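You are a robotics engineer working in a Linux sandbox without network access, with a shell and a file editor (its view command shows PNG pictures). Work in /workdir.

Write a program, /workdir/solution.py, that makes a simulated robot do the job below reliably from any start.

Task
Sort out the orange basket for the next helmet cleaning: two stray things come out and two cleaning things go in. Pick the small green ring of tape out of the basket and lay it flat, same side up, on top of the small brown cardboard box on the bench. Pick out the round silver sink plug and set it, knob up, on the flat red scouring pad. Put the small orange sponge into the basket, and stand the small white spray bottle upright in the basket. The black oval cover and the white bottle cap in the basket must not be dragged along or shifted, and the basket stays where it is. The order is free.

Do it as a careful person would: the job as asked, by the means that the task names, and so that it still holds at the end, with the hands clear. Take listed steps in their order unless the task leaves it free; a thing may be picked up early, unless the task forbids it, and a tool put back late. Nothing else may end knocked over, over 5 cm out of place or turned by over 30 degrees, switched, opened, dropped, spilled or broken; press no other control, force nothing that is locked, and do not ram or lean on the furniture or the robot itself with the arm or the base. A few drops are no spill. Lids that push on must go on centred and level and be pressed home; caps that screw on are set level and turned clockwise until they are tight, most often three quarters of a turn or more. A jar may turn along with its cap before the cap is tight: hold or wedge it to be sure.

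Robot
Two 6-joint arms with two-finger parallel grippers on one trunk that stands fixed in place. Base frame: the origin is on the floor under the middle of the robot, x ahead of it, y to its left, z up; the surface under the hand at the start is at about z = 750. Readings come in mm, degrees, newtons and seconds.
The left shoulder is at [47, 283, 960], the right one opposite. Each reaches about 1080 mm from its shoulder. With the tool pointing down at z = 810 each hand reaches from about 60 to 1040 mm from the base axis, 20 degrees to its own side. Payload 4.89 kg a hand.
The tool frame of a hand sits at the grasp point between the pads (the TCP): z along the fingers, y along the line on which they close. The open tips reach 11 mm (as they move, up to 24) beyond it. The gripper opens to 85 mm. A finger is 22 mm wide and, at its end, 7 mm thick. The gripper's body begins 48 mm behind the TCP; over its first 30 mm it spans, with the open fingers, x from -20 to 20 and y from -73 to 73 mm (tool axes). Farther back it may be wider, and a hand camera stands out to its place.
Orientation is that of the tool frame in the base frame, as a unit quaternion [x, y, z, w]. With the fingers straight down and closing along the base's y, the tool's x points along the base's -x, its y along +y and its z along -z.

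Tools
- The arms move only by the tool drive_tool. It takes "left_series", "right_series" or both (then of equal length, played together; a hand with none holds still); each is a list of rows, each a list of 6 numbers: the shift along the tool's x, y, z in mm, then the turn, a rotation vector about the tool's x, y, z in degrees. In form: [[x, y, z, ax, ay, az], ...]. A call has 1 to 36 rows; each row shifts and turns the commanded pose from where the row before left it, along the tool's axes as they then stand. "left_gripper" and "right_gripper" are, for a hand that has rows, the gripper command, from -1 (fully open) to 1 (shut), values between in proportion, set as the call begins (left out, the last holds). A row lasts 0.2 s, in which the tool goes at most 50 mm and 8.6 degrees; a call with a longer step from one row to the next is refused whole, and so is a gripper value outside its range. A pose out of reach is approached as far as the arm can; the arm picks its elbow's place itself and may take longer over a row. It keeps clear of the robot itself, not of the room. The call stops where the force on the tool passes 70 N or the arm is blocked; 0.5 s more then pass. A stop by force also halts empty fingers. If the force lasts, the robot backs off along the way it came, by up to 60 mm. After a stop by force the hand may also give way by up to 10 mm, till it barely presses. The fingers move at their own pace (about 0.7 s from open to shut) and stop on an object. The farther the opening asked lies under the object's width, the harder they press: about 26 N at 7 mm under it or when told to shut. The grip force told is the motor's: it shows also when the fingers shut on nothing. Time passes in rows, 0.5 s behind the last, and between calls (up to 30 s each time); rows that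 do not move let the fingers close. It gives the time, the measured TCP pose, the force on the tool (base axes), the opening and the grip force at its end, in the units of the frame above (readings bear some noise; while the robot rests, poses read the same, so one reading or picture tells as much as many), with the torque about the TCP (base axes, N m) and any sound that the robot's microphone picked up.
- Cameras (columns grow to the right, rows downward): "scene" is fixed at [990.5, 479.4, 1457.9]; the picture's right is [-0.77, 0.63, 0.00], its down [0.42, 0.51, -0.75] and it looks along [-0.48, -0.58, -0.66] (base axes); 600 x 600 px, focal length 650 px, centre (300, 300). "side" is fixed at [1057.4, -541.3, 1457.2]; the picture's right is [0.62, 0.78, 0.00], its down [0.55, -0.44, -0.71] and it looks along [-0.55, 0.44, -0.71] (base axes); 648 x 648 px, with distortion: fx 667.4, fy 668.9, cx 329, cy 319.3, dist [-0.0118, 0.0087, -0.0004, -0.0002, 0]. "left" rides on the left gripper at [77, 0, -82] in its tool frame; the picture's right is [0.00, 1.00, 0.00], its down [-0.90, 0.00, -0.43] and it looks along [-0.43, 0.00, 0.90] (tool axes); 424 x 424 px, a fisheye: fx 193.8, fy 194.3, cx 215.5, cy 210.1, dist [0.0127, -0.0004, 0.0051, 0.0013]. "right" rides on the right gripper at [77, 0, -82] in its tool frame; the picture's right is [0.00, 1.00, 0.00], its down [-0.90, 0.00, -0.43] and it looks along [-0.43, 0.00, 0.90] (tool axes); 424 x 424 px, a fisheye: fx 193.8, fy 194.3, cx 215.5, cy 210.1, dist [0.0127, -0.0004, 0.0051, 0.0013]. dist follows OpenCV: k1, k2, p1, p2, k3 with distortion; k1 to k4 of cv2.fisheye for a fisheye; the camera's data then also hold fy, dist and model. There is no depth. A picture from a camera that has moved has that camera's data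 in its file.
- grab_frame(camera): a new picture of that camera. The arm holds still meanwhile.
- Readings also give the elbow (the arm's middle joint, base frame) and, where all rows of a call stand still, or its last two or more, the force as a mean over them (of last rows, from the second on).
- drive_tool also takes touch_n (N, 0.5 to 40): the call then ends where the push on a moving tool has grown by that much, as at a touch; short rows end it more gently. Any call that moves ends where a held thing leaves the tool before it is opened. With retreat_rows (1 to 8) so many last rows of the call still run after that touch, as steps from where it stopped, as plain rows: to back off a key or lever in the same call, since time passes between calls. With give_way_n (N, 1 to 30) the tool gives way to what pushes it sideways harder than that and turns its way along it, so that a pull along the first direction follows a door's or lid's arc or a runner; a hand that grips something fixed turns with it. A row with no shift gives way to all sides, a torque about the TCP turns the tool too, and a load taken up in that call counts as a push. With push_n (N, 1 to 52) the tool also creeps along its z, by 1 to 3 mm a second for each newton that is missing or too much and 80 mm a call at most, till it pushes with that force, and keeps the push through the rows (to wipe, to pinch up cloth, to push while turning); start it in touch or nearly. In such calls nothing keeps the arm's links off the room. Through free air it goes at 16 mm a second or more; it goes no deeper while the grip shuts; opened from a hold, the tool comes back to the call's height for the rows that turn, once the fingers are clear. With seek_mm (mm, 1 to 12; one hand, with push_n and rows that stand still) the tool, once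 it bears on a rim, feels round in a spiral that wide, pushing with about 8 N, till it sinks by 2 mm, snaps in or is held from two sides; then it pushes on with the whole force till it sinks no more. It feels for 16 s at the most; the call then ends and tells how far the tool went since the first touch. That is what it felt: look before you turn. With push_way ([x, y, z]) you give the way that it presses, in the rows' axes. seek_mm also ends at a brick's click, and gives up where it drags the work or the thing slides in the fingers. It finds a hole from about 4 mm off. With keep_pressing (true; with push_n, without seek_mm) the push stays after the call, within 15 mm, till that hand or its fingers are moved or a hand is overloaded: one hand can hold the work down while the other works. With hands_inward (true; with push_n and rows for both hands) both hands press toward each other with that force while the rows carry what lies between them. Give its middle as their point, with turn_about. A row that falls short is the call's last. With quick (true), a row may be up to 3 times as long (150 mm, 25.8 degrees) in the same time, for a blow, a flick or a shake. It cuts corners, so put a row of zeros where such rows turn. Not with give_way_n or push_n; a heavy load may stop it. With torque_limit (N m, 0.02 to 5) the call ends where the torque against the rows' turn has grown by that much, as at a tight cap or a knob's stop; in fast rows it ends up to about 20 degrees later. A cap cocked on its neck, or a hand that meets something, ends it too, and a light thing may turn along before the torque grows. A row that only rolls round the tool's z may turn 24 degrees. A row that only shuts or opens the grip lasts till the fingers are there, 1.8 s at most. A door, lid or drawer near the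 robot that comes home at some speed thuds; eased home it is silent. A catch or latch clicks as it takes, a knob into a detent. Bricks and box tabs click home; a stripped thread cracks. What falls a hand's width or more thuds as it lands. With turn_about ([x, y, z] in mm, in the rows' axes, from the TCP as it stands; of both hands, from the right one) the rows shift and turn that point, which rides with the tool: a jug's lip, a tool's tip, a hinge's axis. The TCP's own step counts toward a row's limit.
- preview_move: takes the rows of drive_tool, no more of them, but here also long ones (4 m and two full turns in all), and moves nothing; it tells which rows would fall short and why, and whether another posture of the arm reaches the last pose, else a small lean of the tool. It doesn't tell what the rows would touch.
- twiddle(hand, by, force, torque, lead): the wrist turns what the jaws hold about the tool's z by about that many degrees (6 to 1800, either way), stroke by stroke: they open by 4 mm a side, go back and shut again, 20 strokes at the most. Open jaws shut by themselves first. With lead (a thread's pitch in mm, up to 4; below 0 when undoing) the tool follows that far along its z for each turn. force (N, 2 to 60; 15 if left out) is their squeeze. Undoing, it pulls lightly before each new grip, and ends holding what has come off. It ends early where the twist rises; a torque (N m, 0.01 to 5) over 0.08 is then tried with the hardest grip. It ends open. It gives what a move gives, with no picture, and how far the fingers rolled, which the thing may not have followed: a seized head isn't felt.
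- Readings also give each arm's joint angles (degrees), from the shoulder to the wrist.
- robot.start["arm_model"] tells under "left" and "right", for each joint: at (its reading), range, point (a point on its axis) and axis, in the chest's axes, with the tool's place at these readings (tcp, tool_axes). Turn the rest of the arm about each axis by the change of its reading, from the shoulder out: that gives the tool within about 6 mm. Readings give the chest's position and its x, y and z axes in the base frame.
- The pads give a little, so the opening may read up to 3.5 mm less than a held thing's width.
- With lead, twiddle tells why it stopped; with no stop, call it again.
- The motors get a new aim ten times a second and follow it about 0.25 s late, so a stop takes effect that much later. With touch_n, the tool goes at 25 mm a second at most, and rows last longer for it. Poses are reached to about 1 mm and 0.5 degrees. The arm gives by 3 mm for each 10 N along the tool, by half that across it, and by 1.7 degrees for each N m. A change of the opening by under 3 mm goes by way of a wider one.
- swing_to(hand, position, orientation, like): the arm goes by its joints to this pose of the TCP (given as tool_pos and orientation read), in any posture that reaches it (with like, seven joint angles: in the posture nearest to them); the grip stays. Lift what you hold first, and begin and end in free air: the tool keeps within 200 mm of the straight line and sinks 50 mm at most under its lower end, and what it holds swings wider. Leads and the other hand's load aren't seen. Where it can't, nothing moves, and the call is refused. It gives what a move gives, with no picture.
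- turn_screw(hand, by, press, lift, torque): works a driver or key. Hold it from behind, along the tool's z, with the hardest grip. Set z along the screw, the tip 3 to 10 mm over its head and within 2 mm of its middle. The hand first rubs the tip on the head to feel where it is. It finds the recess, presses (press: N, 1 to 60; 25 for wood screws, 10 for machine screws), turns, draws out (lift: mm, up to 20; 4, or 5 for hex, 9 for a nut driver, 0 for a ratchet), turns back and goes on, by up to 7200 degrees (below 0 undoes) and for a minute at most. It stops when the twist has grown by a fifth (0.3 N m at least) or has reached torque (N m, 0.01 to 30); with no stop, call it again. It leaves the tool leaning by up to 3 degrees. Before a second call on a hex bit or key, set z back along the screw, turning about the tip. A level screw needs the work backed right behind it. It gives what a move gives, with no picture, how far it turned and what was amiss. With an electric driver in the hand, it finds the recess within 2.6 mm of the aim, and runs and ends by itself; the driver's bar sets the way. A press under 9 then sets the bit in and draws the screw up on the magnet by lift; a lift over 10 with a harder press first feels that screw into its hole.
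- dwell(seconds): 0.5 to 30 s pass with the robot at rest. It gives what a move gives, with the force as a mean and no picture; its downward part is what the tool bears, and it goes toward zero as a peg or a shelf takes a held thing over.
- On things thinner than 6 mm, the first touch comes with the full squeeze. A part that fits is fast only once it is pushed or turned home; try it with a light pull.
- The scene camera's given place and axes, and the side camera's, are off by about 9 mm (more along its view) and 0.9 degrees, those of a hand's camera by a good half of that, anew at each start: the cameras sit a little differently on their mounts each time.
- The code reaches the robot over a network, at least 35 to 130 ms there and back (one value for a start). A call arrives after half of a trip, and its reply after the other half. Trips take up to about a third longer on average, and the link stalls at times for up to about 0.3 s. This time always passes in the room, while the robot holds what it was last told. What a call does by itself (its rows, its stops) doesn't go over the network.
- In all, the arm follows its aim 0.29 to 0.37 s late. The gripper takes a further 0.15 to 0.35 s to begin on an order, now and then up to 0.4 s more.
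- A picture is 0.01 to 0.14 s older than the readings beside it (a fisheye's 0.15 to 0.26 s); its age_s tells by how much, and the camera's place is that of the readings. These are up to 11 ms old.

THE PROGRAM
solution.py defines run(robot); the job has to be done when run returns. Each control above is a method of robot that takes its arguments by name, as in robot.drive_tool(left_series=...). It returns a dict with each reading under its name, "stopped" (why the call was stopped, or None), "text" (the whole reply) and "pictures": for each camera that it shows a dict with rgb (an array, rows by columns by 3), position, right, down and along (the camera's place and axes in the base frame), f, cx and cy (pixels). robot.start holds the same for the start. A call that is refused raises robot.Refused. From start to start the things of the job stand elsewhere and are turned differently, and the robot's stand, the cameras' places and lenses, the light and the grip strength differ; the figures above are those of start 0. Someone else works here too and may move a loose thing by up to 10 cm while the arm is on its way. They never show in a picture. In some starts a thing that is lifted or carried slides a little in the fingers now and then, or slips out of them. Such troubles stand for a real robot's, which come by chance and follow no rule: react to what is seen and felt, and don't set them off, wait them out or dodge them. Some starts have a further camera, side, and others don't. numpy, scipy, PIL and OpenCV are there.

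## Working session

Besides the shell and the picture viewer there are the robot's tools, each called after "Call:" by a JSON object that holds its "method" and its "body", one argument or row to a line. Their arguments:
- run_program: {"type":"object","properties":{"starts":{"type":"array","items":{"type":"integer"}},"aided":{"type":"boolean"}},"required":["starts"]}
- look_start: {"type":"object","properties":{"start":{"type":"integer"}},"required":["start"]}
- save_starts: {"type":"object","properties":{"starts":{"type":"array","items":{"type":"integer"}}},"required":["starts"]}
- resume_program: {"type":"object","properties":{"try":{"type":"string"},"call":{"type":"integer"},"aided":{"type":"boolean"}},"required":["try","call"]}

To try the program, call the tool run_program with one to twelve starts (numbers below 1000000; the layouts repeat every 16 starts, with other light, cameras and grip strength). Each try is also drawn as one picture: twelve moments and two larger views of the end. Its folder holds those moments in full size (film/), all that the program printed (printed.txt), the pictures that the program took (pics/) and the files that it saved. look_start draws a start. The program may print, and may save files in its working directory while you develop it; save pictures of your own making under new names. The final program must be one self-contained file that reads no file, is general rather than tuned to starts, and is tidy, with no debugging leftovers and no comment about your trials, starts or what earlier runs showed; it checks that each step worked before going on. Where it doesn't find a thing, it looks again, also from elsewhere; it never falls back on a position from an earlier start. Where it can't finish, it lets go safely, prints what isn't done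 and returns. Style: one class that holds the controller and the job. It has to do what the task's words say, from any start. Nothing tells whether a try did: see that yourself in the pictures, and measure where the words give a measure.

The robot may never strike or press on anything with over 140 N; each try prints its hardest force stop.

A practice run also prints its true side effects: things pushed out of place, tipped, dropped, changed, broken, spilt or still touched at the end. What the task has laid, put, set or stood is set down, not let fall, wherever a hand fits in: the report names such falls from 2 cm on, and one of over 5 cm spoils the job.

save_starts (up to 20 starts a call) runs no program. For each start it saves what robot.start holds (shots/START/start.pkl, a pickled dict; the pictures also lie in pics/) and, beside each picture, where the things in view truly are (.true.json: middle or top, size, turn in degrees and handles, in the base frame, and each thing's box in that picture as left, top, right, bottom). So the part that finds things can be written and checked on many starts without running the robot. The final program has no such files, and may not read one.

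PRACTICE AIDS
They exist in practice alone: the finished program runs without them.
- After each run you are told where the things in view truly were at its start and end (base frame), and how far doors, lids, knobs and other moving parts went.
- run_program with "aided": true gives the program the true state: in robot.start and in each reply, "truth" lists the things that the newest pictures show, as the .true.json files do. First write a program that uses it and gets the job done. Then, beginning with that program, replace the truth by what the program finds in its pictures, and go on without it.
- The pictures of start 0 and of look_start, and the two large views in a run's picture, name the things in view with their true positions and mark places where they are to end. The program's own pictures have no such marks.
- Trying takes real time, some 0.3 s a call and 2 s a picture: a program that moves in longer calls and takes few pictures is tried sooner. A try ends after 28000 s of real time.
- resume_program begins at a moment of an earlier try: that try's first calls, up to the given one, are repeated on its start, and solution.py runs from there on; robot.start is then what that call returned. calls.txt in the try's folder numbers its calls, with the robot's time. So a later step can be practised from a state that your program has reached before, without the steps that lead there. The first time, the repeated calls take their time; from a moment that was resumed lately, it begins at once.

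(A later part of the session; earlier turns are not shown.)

Call:
{"method": "run_program", "body": {
  "starts": [304,305,306,307,308,309,310,311,312,313,314,315]
}}

```text
start 304: the program ran to its end; ended at 324 s after 152 calls; force stops 0; side effects: none; picture: runs/016_start304/film.png
truly, at the start (base frame, mm): insulating tape middle [581.0, 69.0, 763.0], turned 0.0 degrees; pivot kit box middle [721.0, -378.0, 770.0], turned 18.0 degrees; plug middle [696.0, 78.0, 767.0], turned 0.0 degrees; scouring pad middle [514.0, -200.0, 755.0], turned 31.0 degrees; orange applicator sponge middle [520.0, 300.0, 762.0]; basket top [611.0, 69.0, 754.0], turned 90.0 degrees; small white spray bottle middle [412.0, 209.0, 816.0], turned -175.0 degrees; spare pivot cover middle [513.0, 68.0, 758.0], turned 91.0 degrees; yellow oil bottle cap middle [637.0, 84.0, 763.0], turned 0.0 degrees; spray button middle [412.0, 209.0, 894.0], slid to -0.0 (shut 0.0, open 5.0); orange basket middle [611.0, 69.0, 815.0], turned 90.0 degrees; grey helmet visor middle [838.0, 343.0, 860.0], turned to -0.0 degrees (shut 0.0, open 75.0); grey helmet middle [838.0, 428.0, 879.0], turned 0.0 degrees
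truly, at the end (base frame, mm): insulating tape middle [721.0, -379.0, 799.0], turned 72.0 degrees; pivot kit box middle [721.0, -378.0, 770.0], turned 18.0 degrees; plug middle [513.0, -201.0, 772.0], turned 2.0 degrees; scouring pad middle [514.0, -200.0, 754.0], turned 31.0 degrees; orange applicator sponge middle [579.0, 69.0, 766.0]; basket top [611.0, 69.0, 754.0], turned 90.0 degrees; small white spray bottle middle [691.0, 80.0, 820.0], turned -173.0 degrees; spare pivot cover middle [513.0, 69.0, 758.0], turned 91.0 degrees; yellow oil bottle cap middle [637.0, 84.0, 763.0], turned 0.0 degrees
truly, parts that move: spray button slides from 0 (shut) to 5 (open) mm: -0 at the start, -0 to -0 on the way, -0 at the end; grey helmet visor turns from 0 (shut) to 75 (open) degrees: -0 at the start, -0 to -0 on the way, -0 at the end; grey helmet right vent slider slides from 0 (shut) to 9 (open) mm: -0 at the start, -0 to -0 on the way, -0 at the end; white helmet visor turns from 0 (shut) to 75 (open) degrees: -0 at the start, -0 to -0 on the way, -0 at the end; black and yellow helmet visor turns from 0 (shut) to 75 (open) degrees: -0 at the start, -0 to -0 on the way, -0 at the end

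start 305: the program ran to its end; ended at 341 s after 155 calls; force stops 0; side effects: none; picture: runs/016_start305/film.png
truly, at the start (base frame, mm): insulating tape middle [621.0, -98.0, 763.0], turned -162.0 degrees; pivot kit box middle [791.0, -386.0, 770.0], turned 28.0 degrees; plug middle [515.0, -142.0, 767.0], turned -162.0 degrees; scouring pad middle [524.0, -496.0, 755.0], turned 86.0 degrees; orange applicator sponge middle [570.0, 200.0, 762.0]; basket top [593.0, -107.0, 754.0], turned -72.0 degrees; small white spray bottle middle [866.0, 14.0, 816.0], turned 33.0 degrees; spare pivot cover middle [686.0, -76.0, 758.0], turned -71.0 degrees; yellow oil bottle cap middle [573.0, -129.0, 763.0], turned -162.0 degrees; orange basket middle [593.0, -107.0, 815.0], turned -72.0 degrees; spray button middle [866.0, 14.0, 894.0], slid to -0.0 (shut 0.0, open 5.0); grey helmet visor middle [888.0, 243.0, 860.0], turned to -0.0 degrees (shut 0.0, open 75.0); grey helmet middle [888.0, 329.0, 879.0], turned 0.0 degrees
truly, at the end (base frame, mm): insulating tape middle [792.0, -386.0, 799.0], turned -110.0 degrees; pivot kit box middle [791.0, -386.0, 770.0], turned 28.0 degrees; plug middle [525.0, -497.0, 772.0], turned -99.0 degrees; scouring pad middle [524.0, -496.0, 754.0], turned 87.0 degrees; orange applicator sponge middle [622.0, -97.0, 766.0]; basket top [592.0, -107.0, 754.0], turned -72.0 degrees; small white spray bottle middle [563.0, -76.0, 820.0], turned 34.0 degrees; spare pivot cover middle [685.0, -76.0, 758.0], turned -71.0 degrees; yellow oil bottle cap middle [572.0, -129.0, 763.0], turned -162.0 degrees
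truly, parts that move: spray button slides from 0 (shut) to 5 (open) mm: -0 at the start, -0 to -0 on the way, -0 at the end; grey helmet visor turns from 0 (shut) to 75 (open) degrees: -0 at the start, -0 to -0 on the way, -0 at the end; white helmet visor turns from 0 (shut) to 75 (open) degrees: -0 at the start, -0 to -0 on the way, -0 at the end; black and yellow helmet visor turns from 0 (shut) to 75 (open) degrees: -0 at the start, -0 to -0 on the way, -0 at the end

start 306: the program ran to its end; ended at 395 s after 184 calls; force stops 0; side effects: none; picture: runs/016_start306/film.png
truly, at the start (base frame, mm): insulating tape middle [551.0, 101.0, 763.0], turned -180.0 degrees; pivot kit box middle [531.0, -197.0, 770.0], turned 61.0 degrees; plug middle [436.0, 92.0, 767.0], turned -180.0 degrees; scouring pad middle [471.0, -418.0, 754.0], turned -128.0 degrees; orange applicator sponge middle [470.0, 250.0, 762.0]; basket top [521.0, 101.0, 754.0], turned -90.0 degrees; small white spray bottle middle [585.0, 263.0, 816.0], turned -180.0 degrees; spare pivot cover middle [619.0, 101.0, 758.0], turned -89.0 degrees; yellow oil bottle cap middle [495.0, 86.0, 763.0], turned -180.0 degrees; spray button middle [585.0, 263.0, 894.0], slid to -0.0 (shut 0.0, open 5.0); orange basket middle [521.0, 101.0, 815.0], turned -90.0 degrees; yellow polishing cloth middle [849.0, -217.0, 754.0], its own corners [[768.0, -175.0, 753.0], [797.0, -179.0, 753.0], [928.0, -214.0, 757.0], [905.0, -163.0, 758.0]], 59% lying open; grey helmet visor middle [788.0, 293.0, 860.0], turned to -0.0 degrees (shut 0.0, open 75.0); paper cup middle [814.0, -77.0, 778.0], turned -90.0 degrees; grey helmet middle [788.0, 378.0, 879.0], turned 0.0 degrees; white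 helmet visor middle [946.0, -86.0, 850.0], turned to -0.0 degrees (shut 0.0, open 75.0)
truly, at the end (base frame, mm): insulating tape middle [530.0, -198.0, 799.0], turned 115.0 degrees; pivot kit box middle [531.0, -197.0, 770.0], turned 61.0 degrees; plug middle [470.0, -419.0, 772.0], turned 84.0 degrees; scouring pad middle [471.0, -418.0, 754.0], turned -128.0 degrees; orange applicator sponge middle [536.0, 102.0, 766.0]; basket top [521.0, 101.0, 754.0], turned -90.0 degrees; small white spray bottle middle [477.0, 134.0, 820.0], turned -27.0 degrees; spare pivot cover middle [619.0, 101.0, 758.0], turned -89.0 degrees; yellow oil bottle cap middle [495.0, 86.0, 763.0], turned -180.0 degrees
truly, parts that move: spray button slides from 0 (shut) to 5 (open) mm: -0 at the start, -0 to -0 on the way, -0 at the end; grey helmet visor turns from 0 (shut) to 75 (open) degrees: -0 at the start, -0 to -0 on the way, -0 at the end; white helmet visor turns from 0 (shut) to 75 (open) degrees: -0 at the start, -0 to -0 on the way, -0 at the end; grey helmet right vent slider slides from 0 (shut) to 9 (open) mm: -0 at the start, -0 to -0 on the way, -0 at the end; red helmet visor turns from 0 (shut) to 75 (open) degrees: 39.6 at the start, 39.6 to 39.6 on the way, 39.6 at the end; black and yellow helmet visor turns from 0 (shut) to 75 (open) degrees: -0 at the start, -0 to -0 on the way, -0 at the end
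Trouble with the bottle: the bottle slipped out of the fingers.
Trouble with the bottle: the bottle slipped out of the fingers.
Trouble with the bottle: the bottle slipped out of the fingers.

start 307: the program ran to its end; ended at 312 s after 142 calls; force stops 0; side effects: none; picture: runs/016_start307/film.png
truly, at the start (base frame, mm): insulating tape middle [591.0, 44.0, 763.0], turned 24.0 degrees; pivot kit box middle [741.0, -258.0, 770.0], turned -153.0 degrees; plug middle [692.0, 98.0, 767.0], turned 24.0 degrees; scouring pad middle [583.0, -195.0, 755.0], turned 170.0 degrees; orange applicator sponge middle [520.0, 300.0, 762.0]; basket top [618.0, 56.0, 754.0], turned 114.0 degrees; small white spray bottle middle [444.0, 301.0, 816.0], turned 153.0 degrees; spare pivot cover middle [528.0, 16.0, 758.0], turned 115.0 degrees; yellow oil bottle cap middle [636.0, 80.0, 763.0], turned 24.0 degrees; grey helmet right vent slider middle [784.0, 531.0, 957.0], slid to -0.0 (shut 0.0, open 9.0); grey helmet visor middle [838.0, 343.0, 860.0], turned to -0.0 degrees (shut 0.0, open 75.0); grey helmet middle [838.0, 428.0, 879.0], turned 0.0 degrees; spray button middle [444.0, 301.0, 894.0], slid to -0.0 (shut 0.0, open 5.0); orange basket middle [618.0, 56.0, 815.0], turned 114.0 degrees; chin strap ring middle [901.0, 295.0, 755.0], turned -90.0 degrees; yellow polishing cloth middle [899.0, -167.0, 754.0], its own corners [[818.0, -125.0, 753.0], [847.0, -129.0, 753.0], [978.0, -164.0, 757.0], [955.0, -113.0, 758.0]], 59% lying open
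truly, at the end (base frame, mm): insulating tape middle [742.0, -258.0, 799.0], turned 76.0 degrees; pivot kit box middle [741.0, -258.0, 770.0], turned -153.0 degrees; plug middle [584.0, -195.0, 772.0], turned 31.0 degrees; scouring pad middle [583.0, -196.0, 754.0], turned 170.0 degrees; orange applicator sponge middle [606.0, 25.0, 766.0]; basket top [618.0, 56.0, 754.0], turned 114.0 degrees; small white spray bottle middle [693.0, 90.0, 820.0], turned 144.0 degrees; spare pivot cover middle [528.0, 17.0, 758.0], turned 115.0 degrees; yellow oil bottle cap middle [636.0, 80.0, 763.0], turned 24.0 degrees
truly, parts that move: grey helmet right vent slider slides from 0 (shut) to 9 (open) mm: -0 at the start, -0 to -0 on the way, -0 at the end; grey helmet visor turns from 0 (shut) to 75 (open) degrees: -0 at the start, -0 to -0 on the way, -0 at the end; spray button slides from 0 (shut) to 5 (open) mm: -0 at the start, -0 to -0 on the way, -0 at the end; white helmet visor turns from 0 (shut) to 75 (open) degrees: -0 at the start, -0 to -0 on the way, -0 at the end

start 308: the program ran to its end; ended at 328 s after 139 calls; force stops 0; side effects: none; picture: runs/016_start308/film.png
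truly, at the start (base frame, mm): insulating tape middle [513.0, 44.0, 763.0], turned 87.0 degrees; pivot kit box middle [767.0, -356.0, 770.0], turned -111.0 degrees; plug middle [511.0, 159.0, 767.0], turned 87.0 degrees; scouring pad middle [569.0, -411.0, 755.0], turned -178.0 degrees; orange applicator sponge middle [520.0, 300.0, 762.0]; basket top [515.0, 74.0, 754.0], turned 177.0 degrees; small white spray bottle middle [753.0, 94.0, 816.0], turned 88.0 degrees; spare pivot cover middle [510.0, -24.0, 758.0], turned 178.0 degrees; yellow oil bottle cap middle [501.0, 101.0, 763.0], turned 87.0 degrees; spray button middle [753.0, 94.0, 894.0], slid to -0.0 (shut 0.0, open 5.0); grey helmet visor middle [838.0, 343.0, 860.0], turned to -0.0 degrees (shut 0.0, open 75.0); grey helmet middle [838.0, 428.0, 879.0], turned 0.0 degrees; orange basket middle [515.0, 74.0, 815.0], turned 177.0 degrees; grey helmet right vent slider middle [784.0, 531.0, 957.0], slid to -0.0 (shut 0.0, open 9.0); chin strap ring middle [901.0, 295.0, 755.0], turned -90.0 degrees; tissue scrap middle [974.0, 189.0, 754.0], its own corners [[962.0, 196.0, 752.0], [964.0, 179.0, 752.0], [986.0, 182.0, 753.0], [983.0, 197.0, 752.0]], 100% lying open
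truly, at the end (base frame, mm): insulating tape middle [766.0, -357.0, 799.0], turned 117.0 degrees; pivot kit box middle [767.0, -356.0, 770.0], turned -111.0 degrees; plug middle [569.0, -412.0, 772.0], turned 79.0 degrees; scouring pad middle [569.0, -411.0, 754.0], turned -178.0 degrees; orange applicator sponge middle [509.0, 42.0, 766.0]; basket top [515.0, 74.0, 754.0], turned 177.0 degrees; small white spray bottle middle [525.0, 150.0, 820.0], turned -137.0 degrees; spare pivot cover middle [510.0, -24.0, 758.0], turned 178.0 degrees; yellow oil bottle cap middle [502.0, 101.0, 763.0], turned 87.0 degrees
truly, parts that move: spray button slides from 0 (shut) to 5 (open) mm: -0 at the start, -0 to -0 on the way, -0 at the end; grey helmet visor turns from 0 (shut) to 75 (open) degrees: -0 at the start, -0 to -0 on the way, -0 at the end; grey helmet right vent slider slides from 0 (shut) to 9 (open) mm: -0 at the start, -0 to -0 on the way, -0 at the end; red helmet visor turns from 0 (shut) to 75 (open) degrees: 39.6 at the start, 39.6 to 39.6 on the way, 39.6 at the end; white helmet visor turns from 0 (shut) to 75 (open) degrees: -0 at the start, -0 to -0 on the way, -0 at the end; black and yellow helmet visor turns from 0 (shut) to 75 (open) degrees: -0 at the start, -0 to -0 on the way, -0 at the end

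start 309: the program ran to its end; ended at 308 s after 140 calls; force stops 0; side effects: none; picture: runs/016_start309/film.png
truly, at the start (base frame, mm): insulating tape middle [539.0, 63.0, 763.0], turned -31.0 degrees; pivot kit box middle [612.0, -251.0, 770.0], turned 39.0 degrees; plug middle [642.0, 12.0, 767.0], turned -31.0 degrees; scouring pad middle [409.0, -295.0, 755.0], turned 39.0 degrees; orange applicator sponge middle [470.0, 300.0, 762.0]; basket top [565.0, 48.0, 754.0], turned 59.0 degrees; small white spray bottle middle [651.0, 245.0, 816.0], turned -88.0 degrees; spare pivot cover middle [481.0, 98.0, 758.0], turned 60.0 degrees; yellow oil bottle cap middle [595.0, 47.0, 763.0], turned -31.0 degrees; spray button middle [651.0, 245.0, 894.0], slid to -0.0 (shut 0.0, open 5.0); grey helmet visor middle [788.0, 343.0, 860.0], turned to -0.0 degrees (shut 0.0, open 75.0); grey helmet middle [788.0, 428.0, 879.0], turned 0.0 degrees; grey helmet right vent slider middle [734.0, 531.0, 957.0], slid to -0.0 (shut 0.0, open 9.0); chin strap ring middle [851.0, 295.0, 755.0], turned -90.0 degrees; orange basket middle [565.0, 48.0, 815.0], turned 59.0 degrees; tissue scrap middle [924.0, 189.0, 754.0], its own corners [[912.0, 196.0, 752.0], [914.0, 179.0, 752.0], [936.0, 182.0, 753.0], [933.0, 197.0, 752.0]], 100% lying open
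truly, at the end (base frame, mm): insulating tape middle [613.0, -252.0, 799.0], turned -87.0 degrees; pivot kit box middle [612.0, -251.0, 770.0], turned 39.0 degrees; plug middle [409.0, -295.0, 772.0], turned -55.0 degrees; scouring pad middle [409.0, -295.0, 754.0], turned 39.0 degrees; orange applicator sponge middle [536.0, 71.0, 766.0]; basket top [565.0, 48.0, 754.0], turned 59.0 degrees; small white spray bottle middle [634.0, 9.0, 820.0], turned -125.0 degrees; spare pivot cover middle [481.0, 98.0, 758.0], turned 60.0 degrees; yellow oil bottle cap middle [595.0, 47.0, 763.0], turned -31.0 degrees
truly, parts that move: spray button slides from 0 (shut) to 5 (open) mm: -0 at the start, -0 to -0 on the way, -0 at the end; grey helmet visor turns from 0 (shut) to 75 (open) degrees: -0 at the start, -0 to -0 on the way, -0 at the end; grey helmet right vent slider slides from 0 (shut) to 9 (open) mm: -0 at the start, -0 to -0 on the way, -0 at the end; red helmet visor turns from 0 (shut) to 75 (open) degrees: 39.6 at the start, 39.6 to 39.6 on the way, 39.6 at the end; white helmet visor turns from 0 (shut) to 75 (open) degrees: -0 at the start, -0 to -0 on the way, -0 at the end; black and yellow helmet visor turns from 0 (shut) to 75 (open) degrees: -0 at the start, -0 to -0 on the way, -0 at the end

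start 310: the program ran to its end; ended at 312 s after 140 calls; force stops 0; side effects: none; picture: runs/016_start310/film.png
truly, at the start (base frame, mm): insulating tape middle [524.0, -118.0, 763.0], turned 23.0 degrees; pivot kit box middle [692.0, -355.0, 770.0], turned 165.0 degrees; plug middle [627.0, -65.0, 767.0], turned 23.0 degrees; scouring pad middle [554.0, -405.0, 755.0], turned 100.0 degrees; orange applicator sponge middle [470.0, 250.0, 762.0]; basket top [552.0, -106.0, 754.0], turned 113.0 degrees; small white spray bottle middle [704.0, 93.0, 816.0], turned -144.0 degrees; spare pivot cover middle [462.0, -144.0, 758.0], turned 114.0 degrees; yellow oil bottle cap middle [570.0, -82.0, 763.0], turned 23.0 degrees; spray button middle [704.0, 93.0, 894.0], slid to -0.0 (shut 0.0, open 5.0); orange basket middle [552.0, -106.0, 815.0], turned 113.0 degrees; grey helmet visor middle [788.0, 293.0, 860.0], turned to -0.0 degrees (shut 0.0, open 75.0); grey buffing cloth middle [867.0, -404.0, 759.0], its own corners [[820.0, -288.0, 758.0], [898.0, -506.0, 767.0], [829.0, -482.0, 761.0], [911.0, -271.0, 774.0]], 50% lying open; yellow polishing cloth middle [849.0, -217.0, 754.0], its own corners [[768.0, -175.0, 753.0], [797.0, -179.0, 753.0], [928.0, -214.0, 757.0], [905.0, -163.0, 758.0]], 59% lying open; grey helmet middle [788.0, 378.0, 879.0], turned 0.0 degrees; paper cup middle [814.0, -77.0, 778.0], turned -90.0 degrees
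truly, at the end (base frame, mm): insulating tape middle [693.0, -354.0, 799.0], turned 41.0 degrees; pivot kit box middle [692.0, -355.0, 770.0], turned 165.0 degrees; plug middle [555.0, -406.0, 772.0], turned 9.0 degrees; scouring pad middle [554.0, -405.0, 754.0], turned 100.0 degrees; orange applicator sponge middle [525.0, -119.0, 766.0]; basket top [551.0, -106.0, 754.0], turned 113.0 degrees; small white spray bottle middle [627.0, -74.0, 820.0], turned -85.0 degrees; spare pivot cover middle [461.0, -144.0, 758.0], turned 114.0 degrees; yellow oil bottle cap middle [570.0, -82.0, 763.0], turned 23.0 degrees
truly, parts that move: spray button slides from 0 (shut) to 5 (open) mm: -0 at the start, -0 to -0 on the way, -0 at the end; grey helmet visor turns from 0 (shut) to 75 (open) degrees: -0 at the start, -0 to -0 on the way, -0 at the end; grey helmet right vent slider slides from 0 (shut) to 9 (open) mm: -0 at the start, -0 to -0 on the way, -0 at the end; red helmet visor turns from 0 (shut) to 75 (open) degrees: 39.6 at the start, 39.6 to 39.6 on the way, 39.6 at the end; white helmet visor turns from 0 (shut) to 75 (open) degrees: -0 at the start, -0 to -0 on the way, -0 at the end; black and yellow helmet visor turns from 0 (shut) to 75 (open) degrees: -0 at the start, -0 to -0 on the way, -0 at the end

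start 311: the program ran to its end; ended at 304 s after 141 calls; force stops 0; side effects: none; picture: runs/016_start311/film.png
truly, at the start (base frame, mm): insulating tape middle [633.0, 83.0, 763.0], turned -160.0 degrees; pivot kit box middle [707.0, -248.0, 770.0], turned 137.0 degrees; plug middle [528.0, 36.0, 767.0], turned -160.0 degrees; scouring pad middle [513.0, -237.0, 755.0], turned -2.0 degrees; orange applicator sponge middle [520.0, 300.0, 762.0]; basket top [605.0, 73.0, 754.0], turned -70.0 degrees; small white spray bottle middle [647.0, 254.0, 816.0], turned 1.0 degrees; spare pivot cover middle [697.0, 106.0, 758.0], turned -69.0 degrees; yellow oil bottle cap middle [586.0, 50.0, 763.0], turned -160.0 degrees; spray button middle [647.0, 254.0, 894.0], slid to -0.0 (shut 0.0, open 5.0); orange basket middle [605.0, 73.0, 815.0], turned -70.0 degrees; grey helmet visor middle [838.0, 343.0, 860.0], turned to -0.0 degrees (shut 0.0, open 75.0); grey helmet middle [838.0, 428.0, 879.0], turned 0.0 degrees; chin strap ring middle [901.0, 295.0, 755.0], turned -90.0 degrees; paper cup middle [864.0, -27.0, 778.0], turned -90.0 degrees; yellow polishing cloth middle [899.0, -167.0, 754.0], its own corners [[818.0, -125.0, 753.0], [847.0, -129.0, 753.0], [978.0, -164.0, 757.0], [955.0, -113.0, 758.0]], 59% lying open
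truly, at the end (base frame, mm): insulating tape middle [707.0, -249.0, 799.0], turned -170.0 degrees; pivot kit box middle [707.0, -248.0, 770.0], turned 137.0 degrees; plug middle [511.0, -239.0, 772.0], turned -101.0 degrees; scouring pad middle [513.0, -237.0, 754.0], turned -1.0 degrees; orange applicator sponge middle [635.0, 83.0, 766.0]; basket top [605.0, 73.0, 754.0], turned -70.0 degrees; small white spray bottle middle [573.0, 99.0, 820.0], turned 170.0 degrees; spare pivot cover middle [697.0, 106.0, 758.0], turned -69.0 degrees; yellow oil bottle cap middle [586.0, 50.0, 763.0], turned -160.0 degrees
truly, parts that move: spray button slides from 0 (shut) to 5 (open) mm: -0 at the start, -0 to -0 on the way, -0 at the end; grey helmet visor turns from 0 (shut) to 75 (open) degrees: -0 at the start, -0 to -0 on the way, -0 at the end; red helmet visor turns from 0 (shut) to 75 (open) degrees: 39.6 at the start, 39.6 to 39.6 on the way, 39.6 at the end; white helmet visor turns from 0 (shut) to 75 (open) degrees: -0 at the start, -0 to -0 on the way, -0 at the end; black and yellow helmet visor turns from 0 (shut) to 75 (open) degrees: -0 at the start, -0 to -0 on the way, -0 at the end; grey helmet right vent slider slides from 0 (shut) to 9 (open) mm: -0 at the start, -0 to -0 on the way, -0 at the end

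start 312: the program ran to its end; ended at 318 s after 140 calls; force stops 0; side effects: none; picture: runs/016_start312/film.png
truly, at the start (base frame, mm): insulating tape middle [607.0, 24.0, 763.0], turned 37.0 degrees; pivot kit box middle [759.0, -304.0, 770.0], turned 120.0 degrees; plug middle [694.0, 99.0, 767.0], turned 37.0 degrees; scouring pad middle [576.0, -367.0, 755.0], turned 46.0 degrees; orange applicator sponge middle [520.0, 250.0, 762.0]; basket top [631.0, 42.0, 754.0], turned 127.0 degrees; small white spray bottle middle [672.0, 388.0, 816.0], turned 171.0 degrees; spare pivot cover middle [552.0, -16.0, 758.0], turned 127.0 degrees; yellow oil bottle cap middle [643.0, 69.0, 763.0], turned 37.0 degrees; spray button middle [672.0, 388.0, 894.0], slid to -0.0 (shut 0.0, open 5.0); orange basket middle [631.0, 42.0, 815.0], turned 127.0 degrees; grey helmet visor middle [838.0, 293.0, 860.0], turned to -0.0 degrees (shut 0.0, open 75.0); grey helmet middle [838.0, 378.0, 879.0], turned 0.0 degrees; paper cup middle [864.0, -77.0, 778.0], turned -90.0 degrees; yellow polishing cloth middle [899.0, -217.0, 754.0], its own corners [[818.0, -175.0, 753.0], [847.0, -179.0, 753.0], [978.0, -214.0, 757.0], [955.0, -163.0, 758.0]], 59% lying open; white helmet visor middle [996.0, -86.0, 850.0], turned to -0.0 degrees (shut 0.0, open 75.0)
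truly, at the end (base frame, mm): insulating tape middle [760.0, -305.0, 799.0], turned -12.0 degrees; pivot kit box middle [759.0, -304.0, 770.0], turned 120.0 degrees; plug middle [576.0, -367.0, 772.0], turned 38.0 degrees; scouring pad middle [576.0, -367.0, 754.0], turned 46.0 degrees; orange applicator sponge middle [608.0, 25.0, 766.0]; basket top [631.0, 42.0, 754.0], turned 127.0 degrees; small white spray bottle middle [694.0, 81.0, 820.0], turned -152.0 degrees; spare pivot cover middle [552.0, -16.0, 758.0], turned 127.0 degrees; yellow oil bottle cap middle [643.0, 69.0, 763.0], turned 37.0 degrees
truly, parts that move: spray button slides from 0 (shut) to 5 (open) mm: -0 at the start, -0 to -0 on the way, -0 at the end; grey helmet visor turns from 0 (shut) to 75 (open) degrees: -0 at the start, -0 to -0 on the way, -0 at the end; white helmet visor turns from 0 (shut) to 75 (open) degrees: -0 at the start, -0 to -0 on the way, -0 at the end; grey helmet right vent slider slides from 0 (shut) to 9 (open) mm: -0 at the start, -0 to -0 on the way, -0 at the end; black and yellow helmet visor turns from 0 (shut) to 75 (open) degrees: -0 at the start, -0 to -0 on the way, -0 at the end; red helmet visor turns from 0 (shut) to 75 (open) degrees: 39.6 at the start, 39.6 to 39.6 on the way, 39.6 at the end

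start 313: the program ran to its end; ended at 314 s after 142 calls; force stops 0; side effects: none; picture: runs/016_start313/film.png
truly, at the start (base frame, mm): insulating tape middle [527.0, -110.0, 763.0], turned -85.0 degrees; pivot kit box middle [753.0, -207.0, 770.0], turned -115.0 degrees; plug middle [546.0, -224.0, 767.0], turned -85.0 degrees; scouring pad middle [562.0, -429.0, 755.0], turned 168.0 degrees; orange applicator sponge middle [520.0, 250.0, 762.0]; basket top [530.0, -140.0, 754.0], turned 5.0 degrees; small white spray bottle middle [559.0, 149.0, 816.0], turned 52.0 degrees; spare pivot cover middle [522.0, -42.0, 758.0], turned 6.0 degrees; yellow oil bottle cap middle [547.0, -165.0, 763.0], turned -85.0 degrees; spray button middle [559.0, 149.0, 894.0], slid to -0.0 (shut 0.0, open 5.0); grey helmet visor middle [838.0, 293.0, 860.0], turned to -0.0 degrees (shut 0.0, open 75.0); orange basket middle [530.0, -140.0, 815.0], turned 5.0 degrees; grey buffing cloth middle [917.0, -404.0, 759.0], its own corners [[870.0, -288.0, 758.0], [948.0, -506.0, 767.0], [879.0, -482.0, 761.0], [961.0, -271.0, 774.0]], 50% lying open; grey helmet middle [838.0, 378.0, 879.0], turned 0.0 degrees
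truly, at the end (base frame, mm): insulating tape middle [752.0, -208.0, 799.0], turned -64.0 degrees; pivot kit box middle [753.0, -207.0, 770.0], turned -115.0 degrees; plug middle [564.0, -432.0, 772.0], turned -67.0 degrees; scouring pad middle [562.0, -429.0, 754.0], turned 168.0 degrees; orange applicator sponge middle [528.0, -110.0, 766.0]; basket top [530.0, -140.0, 754.0], turned 5.0 degrees; small white spray bottle middle [530.0, -215.0, 820.0], turned -27.0 degrees; spare pivot cover middle [522.0, -42.0, 758.0], turned 6.0 degrees; yellow oil bottle cap middle [547.0, -165.0, 763.0], turned -85.0 degrees; spray button middle [530.0, -215.0, 898.0], slid to -0.0 (shut 0.0, open 5.0)
truly, parts that move: spray button slides from 0 (shut) to 5 (open) mm: -0 at the start, -0 to -0 on the way, -0 at the end; grey helmet visor turns from 0 (shut) to 75 (open) degrees: -0 at the start, -0 to -0 on the way, -0 at the end; white helmet visor turns from 0 (shut) to 75 (open) degrees: -0 at the start, -0 to -0 on the way, -0 at the end; black and yellow helmet visor turns from 0 (shut) to 75 (open) degrees: -0 at the start, -0 to -0 on the way, -0 at the end; grey helmet right vent slider slides from 0 (shut) to 9 (open) mm: -0 at the start, -0 to -0 on the way, -0 at the end

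start 314: the program ran to its end; ended at 323 s after 143 calls; force stops 0; side effects: none; picture: runs/016_start314/film.png
truly, at the start (base frame, mm): insulating tape middle [615.0, -37.0, 763.0], turned -17.0 degrees; pivot kit box middle [719.0, -455.0, 770.0], turned 174.0 degrees; plug middle [728.0, -63.0, 767.0], turned -17.0 degrees; scouring pad middle [558.0, -484.0, 755.0], turned 152.0 degrees; orange applicator sponge middle [570.0, 200.0, 762.0]; basket top [644.0, -46.0, 754.0], turned 73.0 degrees; small white spray bottle middle [545.0, 299.0, 816.0], turned -55.0 degrees; spare pivot cover middle [550.0, -17.0, 758.0], turned 74.0 degrees; yellow oil bottle cap middle [673.0, -39.0, 763.0], turned -17.0 degrees; spray button middle [545.0, 299.0, 894.0], slid to -0.0 (shut 0.0, open 5.0); grey helmet visor middle [888.0, 243.0, 860.0], turned to -0.0 degrees (shut 0.0, open 75.0); grey helmet middle [888.0, 328.0, 879.0], turned 0.0 degrees; orange basket middle [644.0, -46.0, 815.0], turned 73.0 degrees; grey buffing cloth middle [967.0, -454.0, 759.0], its own corners [[920.0, -338.0, 758.0], [998.0, -556.0, 767.0], [929.0, -532.0, 761.0], [1011.0, -321.0, 774.0]], 50% lying open; chin strap ring middle [951.0, 195.0, 755.0], turned -90.0 degrees; yellow polishing cloth middle [949.0, -267.0, 754.0], its own corners [[868.0, -225.0, 753.0], [897.0, -229.0, 753.0], [1028.0, -264.0, 757.0], [1005.0, -213.0, 758.0]], 59% lying open
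truly, at the end (base frame, mm): insulating tape middle [719.0, -456.0, 799.0], turned -73.0 degrees; pivot kit box middle [719.0, -455.0, 770.0], turned 174.0 degrees; plug middle [557.0, -485.0, 772.0], turned -24.0 degrees; scouring pad middle [558.0, -484.0, 754.0], turned 152.0 degrees; orange applicator sponge middle [615.0, -38.0, 766.0]; basket top [644.0, -46.0, 754.0], turned 73.0 degrees; small white spray bottle middle [715.0, -72.0, 820.0], turned -94.0 degrees; spare pivot cover middle [550.0, -17.0, 758.0], turned 74.0 degrees; yellow oil bottle cap middle [673.0, -39.0, 763.0], turned -17.0 degrees
truly, parts that move: spray button slides from 0 (shut) to 5 (open) mm: -0 at the start, -0 to -0 on the way, -0 at the end; grey helmet visor turns from 0 (shut) to 75 (open) degrees: -0 at the start, -0 to -0 on the way, -0 at the end; red helmet visor turns from 0 (shut) to 75 (open) degrees: 39.6 at the start, 39.6 to 39.6 on the way, 39.6 at the end; grey helmet right vent slider slides from 0 (shut) to 9 (open) mm: -0 at the start, -0 to -0 on the way, -0 at the end; white helmet visor turns from 0 (shut) to 75 (open) degrees: -0 at the start, -0 to -0 on the way, -0 at the end; black and yellow helmet visor turns from 0 (shut) to 75 (open) degrees: -0 at the start, -0 to -0 on the way, -0 at the end

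start 315: the program ran to its end; ended at 326 s after 143 calls; force stops 0; side effects: none; picture: runs/016_start315/film.png
truly, at the start (base frame, mm): insulating tape middle [595.0, -125.0, 763.0], turned 168.0 degrees; pivot kit box middle [646.0, -440.0, 770.0], turned -80.0 degrees; plug middle [481.0, -110.0, 767.0], turned 168.0 degrees; scouring pad middle [445.0, -372.0, 754.0], turned 105.0 degrees; orange applicator sponge middle [520.0, 250.0, 762.0]; basket top [566.0, -119.0, 754.0], turned -102.0 degrees; small white spray bottle middle [497.0, 350.0, 816.0], turned 32.0 degrees; spare pivot cover middle [662.0, -139.0, 758.0], turned -101.0 degrees; yellow oil bottle cap middle [537.0, -129.0, 763.0], turned 168.0 degrees; spray button middle [497.0, 350.0, 894.0], slid to -0.0 (shut 0.0, open 5.0); orange basket middle [566.0, -119.0, 815.0], turned -102.0 degrees; grey helmet visor middle [838.0, 293.0, 860.0], turned to -0.0 degrees (shut 0.0, open 75.0); grey helmet middle [838.0, 378.0, 879.0], turned 0.0 degrees; yellow polishing cloth middle [899.0, -217.0, 754.0], its own corners [[818.0, -175.0, 753.0], [847.0, -179.0, 753.0], [978.0, -214.0, 757.0], [955.0, -163.0, 758.0]], 59% lying open; grey buffing cloth middle [917.0, -404.0, 759.0], its own corners [[870.0, -288.0, 758.0], [948.0, -506.0, 767.0], [879.0, -482.0, 761.0], [961.0, -271.0, 774.0]], 50% lying open; paper cup middle [864.0, -77.0, 778.0], turned -90.0 degrees
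truly, at the end (base frame, mm): insulating tape middle [644.0, -440.0, 799.0], turned 149.0 degrees; pivot kit box middle [646.0, -440.0, 770.0], turned -80.0 degrees; plug middle [443.0, -373.0, 772.0], turned 81.0 degrees; scouring pad middle [445.0, -372.0, 754.0], turned 105.0 degrees; orange applicator sponge middle [597.0, -125.0, 766.0]; basket top [566.0, -120.0, 754.0], turned -102.0 degrees; small white spray bottle middle [530.0, -75.0, 820.0], turned -149.0 degrees; spare pivot cover middle [662.0, -140.0, 758.0], turned -101.0 degrees; yellow oil bottle cap middle [537.0, -129.0, 763.0], turned 168.0 degrees
truly, parts that move: spray button slides from 0 (shut) to 5 (open) mm: -0 at the start, -0 to -0 on the way, -0 at the end; grey helmet visor turns from 0 (shut) to 75 (open) degrees: -0 at the start, -0 to -0 on the way, -0 at the end; white helmet visor turns from 0 (shut) to 75 (open) degrees: -0 at the start, -0 to -0 on the way, -0 at the end; black and yellow helmet visor turns from 0 (shut) to 75 (open) degrees: -0 at the start, -0 to -0 on the way, -0 at the end; grey helmet right vent slider slides from 0 (shut) to 9 (open) mm: -0 at the start, -0 to -0 on the way, -0 at the end
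```

```bash
cd /workdir && cmp solution.py dev/final_b.py && ls runs | tail -20 && ls runs/016_start306 runs/016_start306/pics | head -100 && cat runs/016_start306/printed.txt && cat runs/016_start306/calls.txt | head -150
```

```text
015_start114
015_start115
015_start116
015_start117
015_start118
015_start126
015_start129
015_start208
016_start304
016_start305
016_start306
016_start307
016_start308
016_start309
016_start310
016_start311
016_start312
016_start313
016_start314
016_start315
runs/016_start306:
calls.txt
film
film.png
pics
printed.txt
solution.py

runs/016_start306/pics:
000_left.json
000_left.png
000_right.json
000_right.png
000_scene.json
000_scene.png
000_side.json
000_side.png
005_left.json
005_left.png
007_right.json
007_right.png
011_left.json
011_left.png
014_left.json
014_left.png
017_left.json
017_left.png
020_left.json
020_left.png
025_right.json
025_right.png
028_right.json
028_right.png
031_right.json
031_right.png
034_right.json
034_right.png
037_right.json
037_right.png
040_right.json
040_right.png
042_right.json
042_right.png
045_right.json
045_right.png
051_right.json
051_right.png
054_right.json
054_right.png
062_right.json
062_right.png
064_right.json
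064_right.png
068_right.json
068_right.png
070_right.json
070_right.png
073_right.json
073_right.png
075_right.json
075_right.png
082_right.json
082_right.png
084_right.json
084_right.png
092_right.json
092_right.png
095_left.json
095_left.png
099_left.json
099_left.png
101_left.json
101_left.png
103_left.json
103_left.png
106_left.json
106_left.png
112_left.json
112_left.png
114_left.json
114_left.png
116_left.json
116_left.png
123_left.json
123_left.png
125_left.json
125_left.png
128_left.json
128_left.png
131_left.json
131_left.png
133_left.json
133_left.png
136_left.json
136_left.png
141_left.json
141_left.png
144_left.json
144_left.png
147_left.json
Trouble with the bottle: the bottle slipped out of the fingers.
Trouble with the bottle: the bottle slipped out of the fingers.
Trouble with the bottle: the bottle slipped out of the fingers.
1 1.8 s drive_tool
2 3.6 s drive_tool
3 5.7 s drive_tool
4 5.8 s grab_frame
5 7.3 s drive_tool
6 7.4 s grab_frame
7 13.4 s drive_tool
8 14.9 s drive_tool
9 14.9 s grab_frame
10 23.0 s drive_tool
11 23.1 s grab_frame
12 29.0 s drive_tool
13 29.0 s grab_frame
14 35.0 s drive_tool
15 35.0 s grab_frame
16 41.7 s drive_tool
17 47.8 s drive_tool
18 47.9 s grab_frame
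19 53.8 s drive_tool
20 53.8 s grab_frame
21 59.8 s drive_tool
22 59.8 s grab_frame
23 69.4 s drive_tool
24 69.4 s grab_frame
25 71.2 s drive_tool
26 73.5 s drive_tool
27 73.5 s grab_frame
28 77.1 s drive_tool
29 77.1 s grab_frame
30 80.3 s drive_tool
31 80.3 s grab_frame
32 83.0 s drive_tool
33 83.1 s grab_frame
34 85.4 s drive_tool
35 87.3 s drive_tool
36 89.9 s drive_tool
37 94.0 s drive_tool
38 94.0 s grab_frame
39 96.4 s drive_tool
40 96.4 s grab_frame
41 100.9 s drive_tool
42 103.2 s drive_tool
43 105.3 s drive_tool
44 107.3 s drive_tool
45 110.0 s drive_tool
46 110.0 s grab_frame
47 113.9 s drive_tool
48 113.9 s grab_frame
49 121.7 s drive_tool
50 124.2 s drive_tool
51 124.3 s grab_frame
52 127.6 s drive_tool
53 127.6 s grab_frame
54 130.7 s drive_tool
55 130.8 s grab_frame
56 133.5 s drive_tool
57 133.5 s grab_frame
58 136.0 s drive_tool
59 137.9 s drive_tool
60 140.7 s drive_tool
61 146.6 s drive_tool
62 146.7 s grab_frame
63 149.0 s drive_tool
64 149.0 s grab_frame
65 152.6 s drive_tool
66 154.9 s drive_tool
67 157.0 s drive_tool
68 159.1 s drive_tool
69 165.0 s drive_tool
70 165.1 s grab_frame
71 168.5 s drive_tool
72 172.6 s drive_tool
73 172.6 s grab_frame
74 178.1 s drive_tool
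75 180.6 s drive_tool
76 180.6 s grab_frame
77 184.2 s drive_tool
78 184.3 s grab_frame
79 187.3 s drive_tool
80 187.4 s grab_frame
81 190.3 s drive_tool
82 190.4 s grab_frame
83 193.5 s drive_tool
84 195.4 s drive_tool
85 198.2 s drive_tool
86 203.5 s drive_tool
87 203.6 s grab_frame
88 207.2 s drive_tool
89 207.3 s grab_frame
90 210.4 s drive_tool
91 210.5 s grab_frame
92 213.2 s drive_tool
93 216.0 s drive_tool
94 218.1 s drive_tool
95 220.4 s drive_tool
96 222.5 s drive_tool
97 222.6 s grab_frame
98 225.6 s drive_tool
99 225.6 s grab_frame
100 227.9 s drive_tool
101 227.9 s grab_frame
102 233.2 s drive_tool
103 235.5 s drive_tool
104 235.5 s grab_frame
105 239.3 s drive_tool
106 239.4 s grab_frame
107 242.1 s drive_tool
108 242.1 s grab_frame
109 244.4 s drive_tool
110 246.4 s drive_tool
111 248.6 s drive_tool
112 254.0 s drive_tool
113 254.1 s grab_frame
114 256.2 s drive_tool
115 256.3 s grab_frame
116 261.6 s drive_tool
117 264.3 s drive_tool
118 264.3 s grab_frame
119 266.9 s drive_tool
120 266.9 s grab_frame
121 270.0 s drive_tool
122 270.1 s grab_frame
123 273.0 s drive_tool
124 273.0 s grab_frame
125 275.4 s drive_tool
126 277.2 s drive_tool
127 279.9 s drive_tool
128 283.4 s drive_tool
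129 287.2 s drive_tool
130 287.3 s grab_frame
131 289.7 s drive_tool
132 289.7 s grab_frame
133 295.1 s drive_tool
134 297.5 s drive_tool
135 297.6 s grab_frame
136 300.1 s drive_tool
137 300.1 s grab_frame
138 303.2 s drive_tool
139 303.2 s grab_frame
140 305.9 s drive_tool
141 306.0 s grab_frame
142 308.5 s drive_tool
143 310.4 s drive_tool
144 312.9 s drive_tool
145 318.2 s drive_tool
146 318.3 s grab_frame
147 320.5 s drive_tool
148 320.5 s grab_frame
149 325.8 s drive_tool
150 328.5 s drive_tool
```

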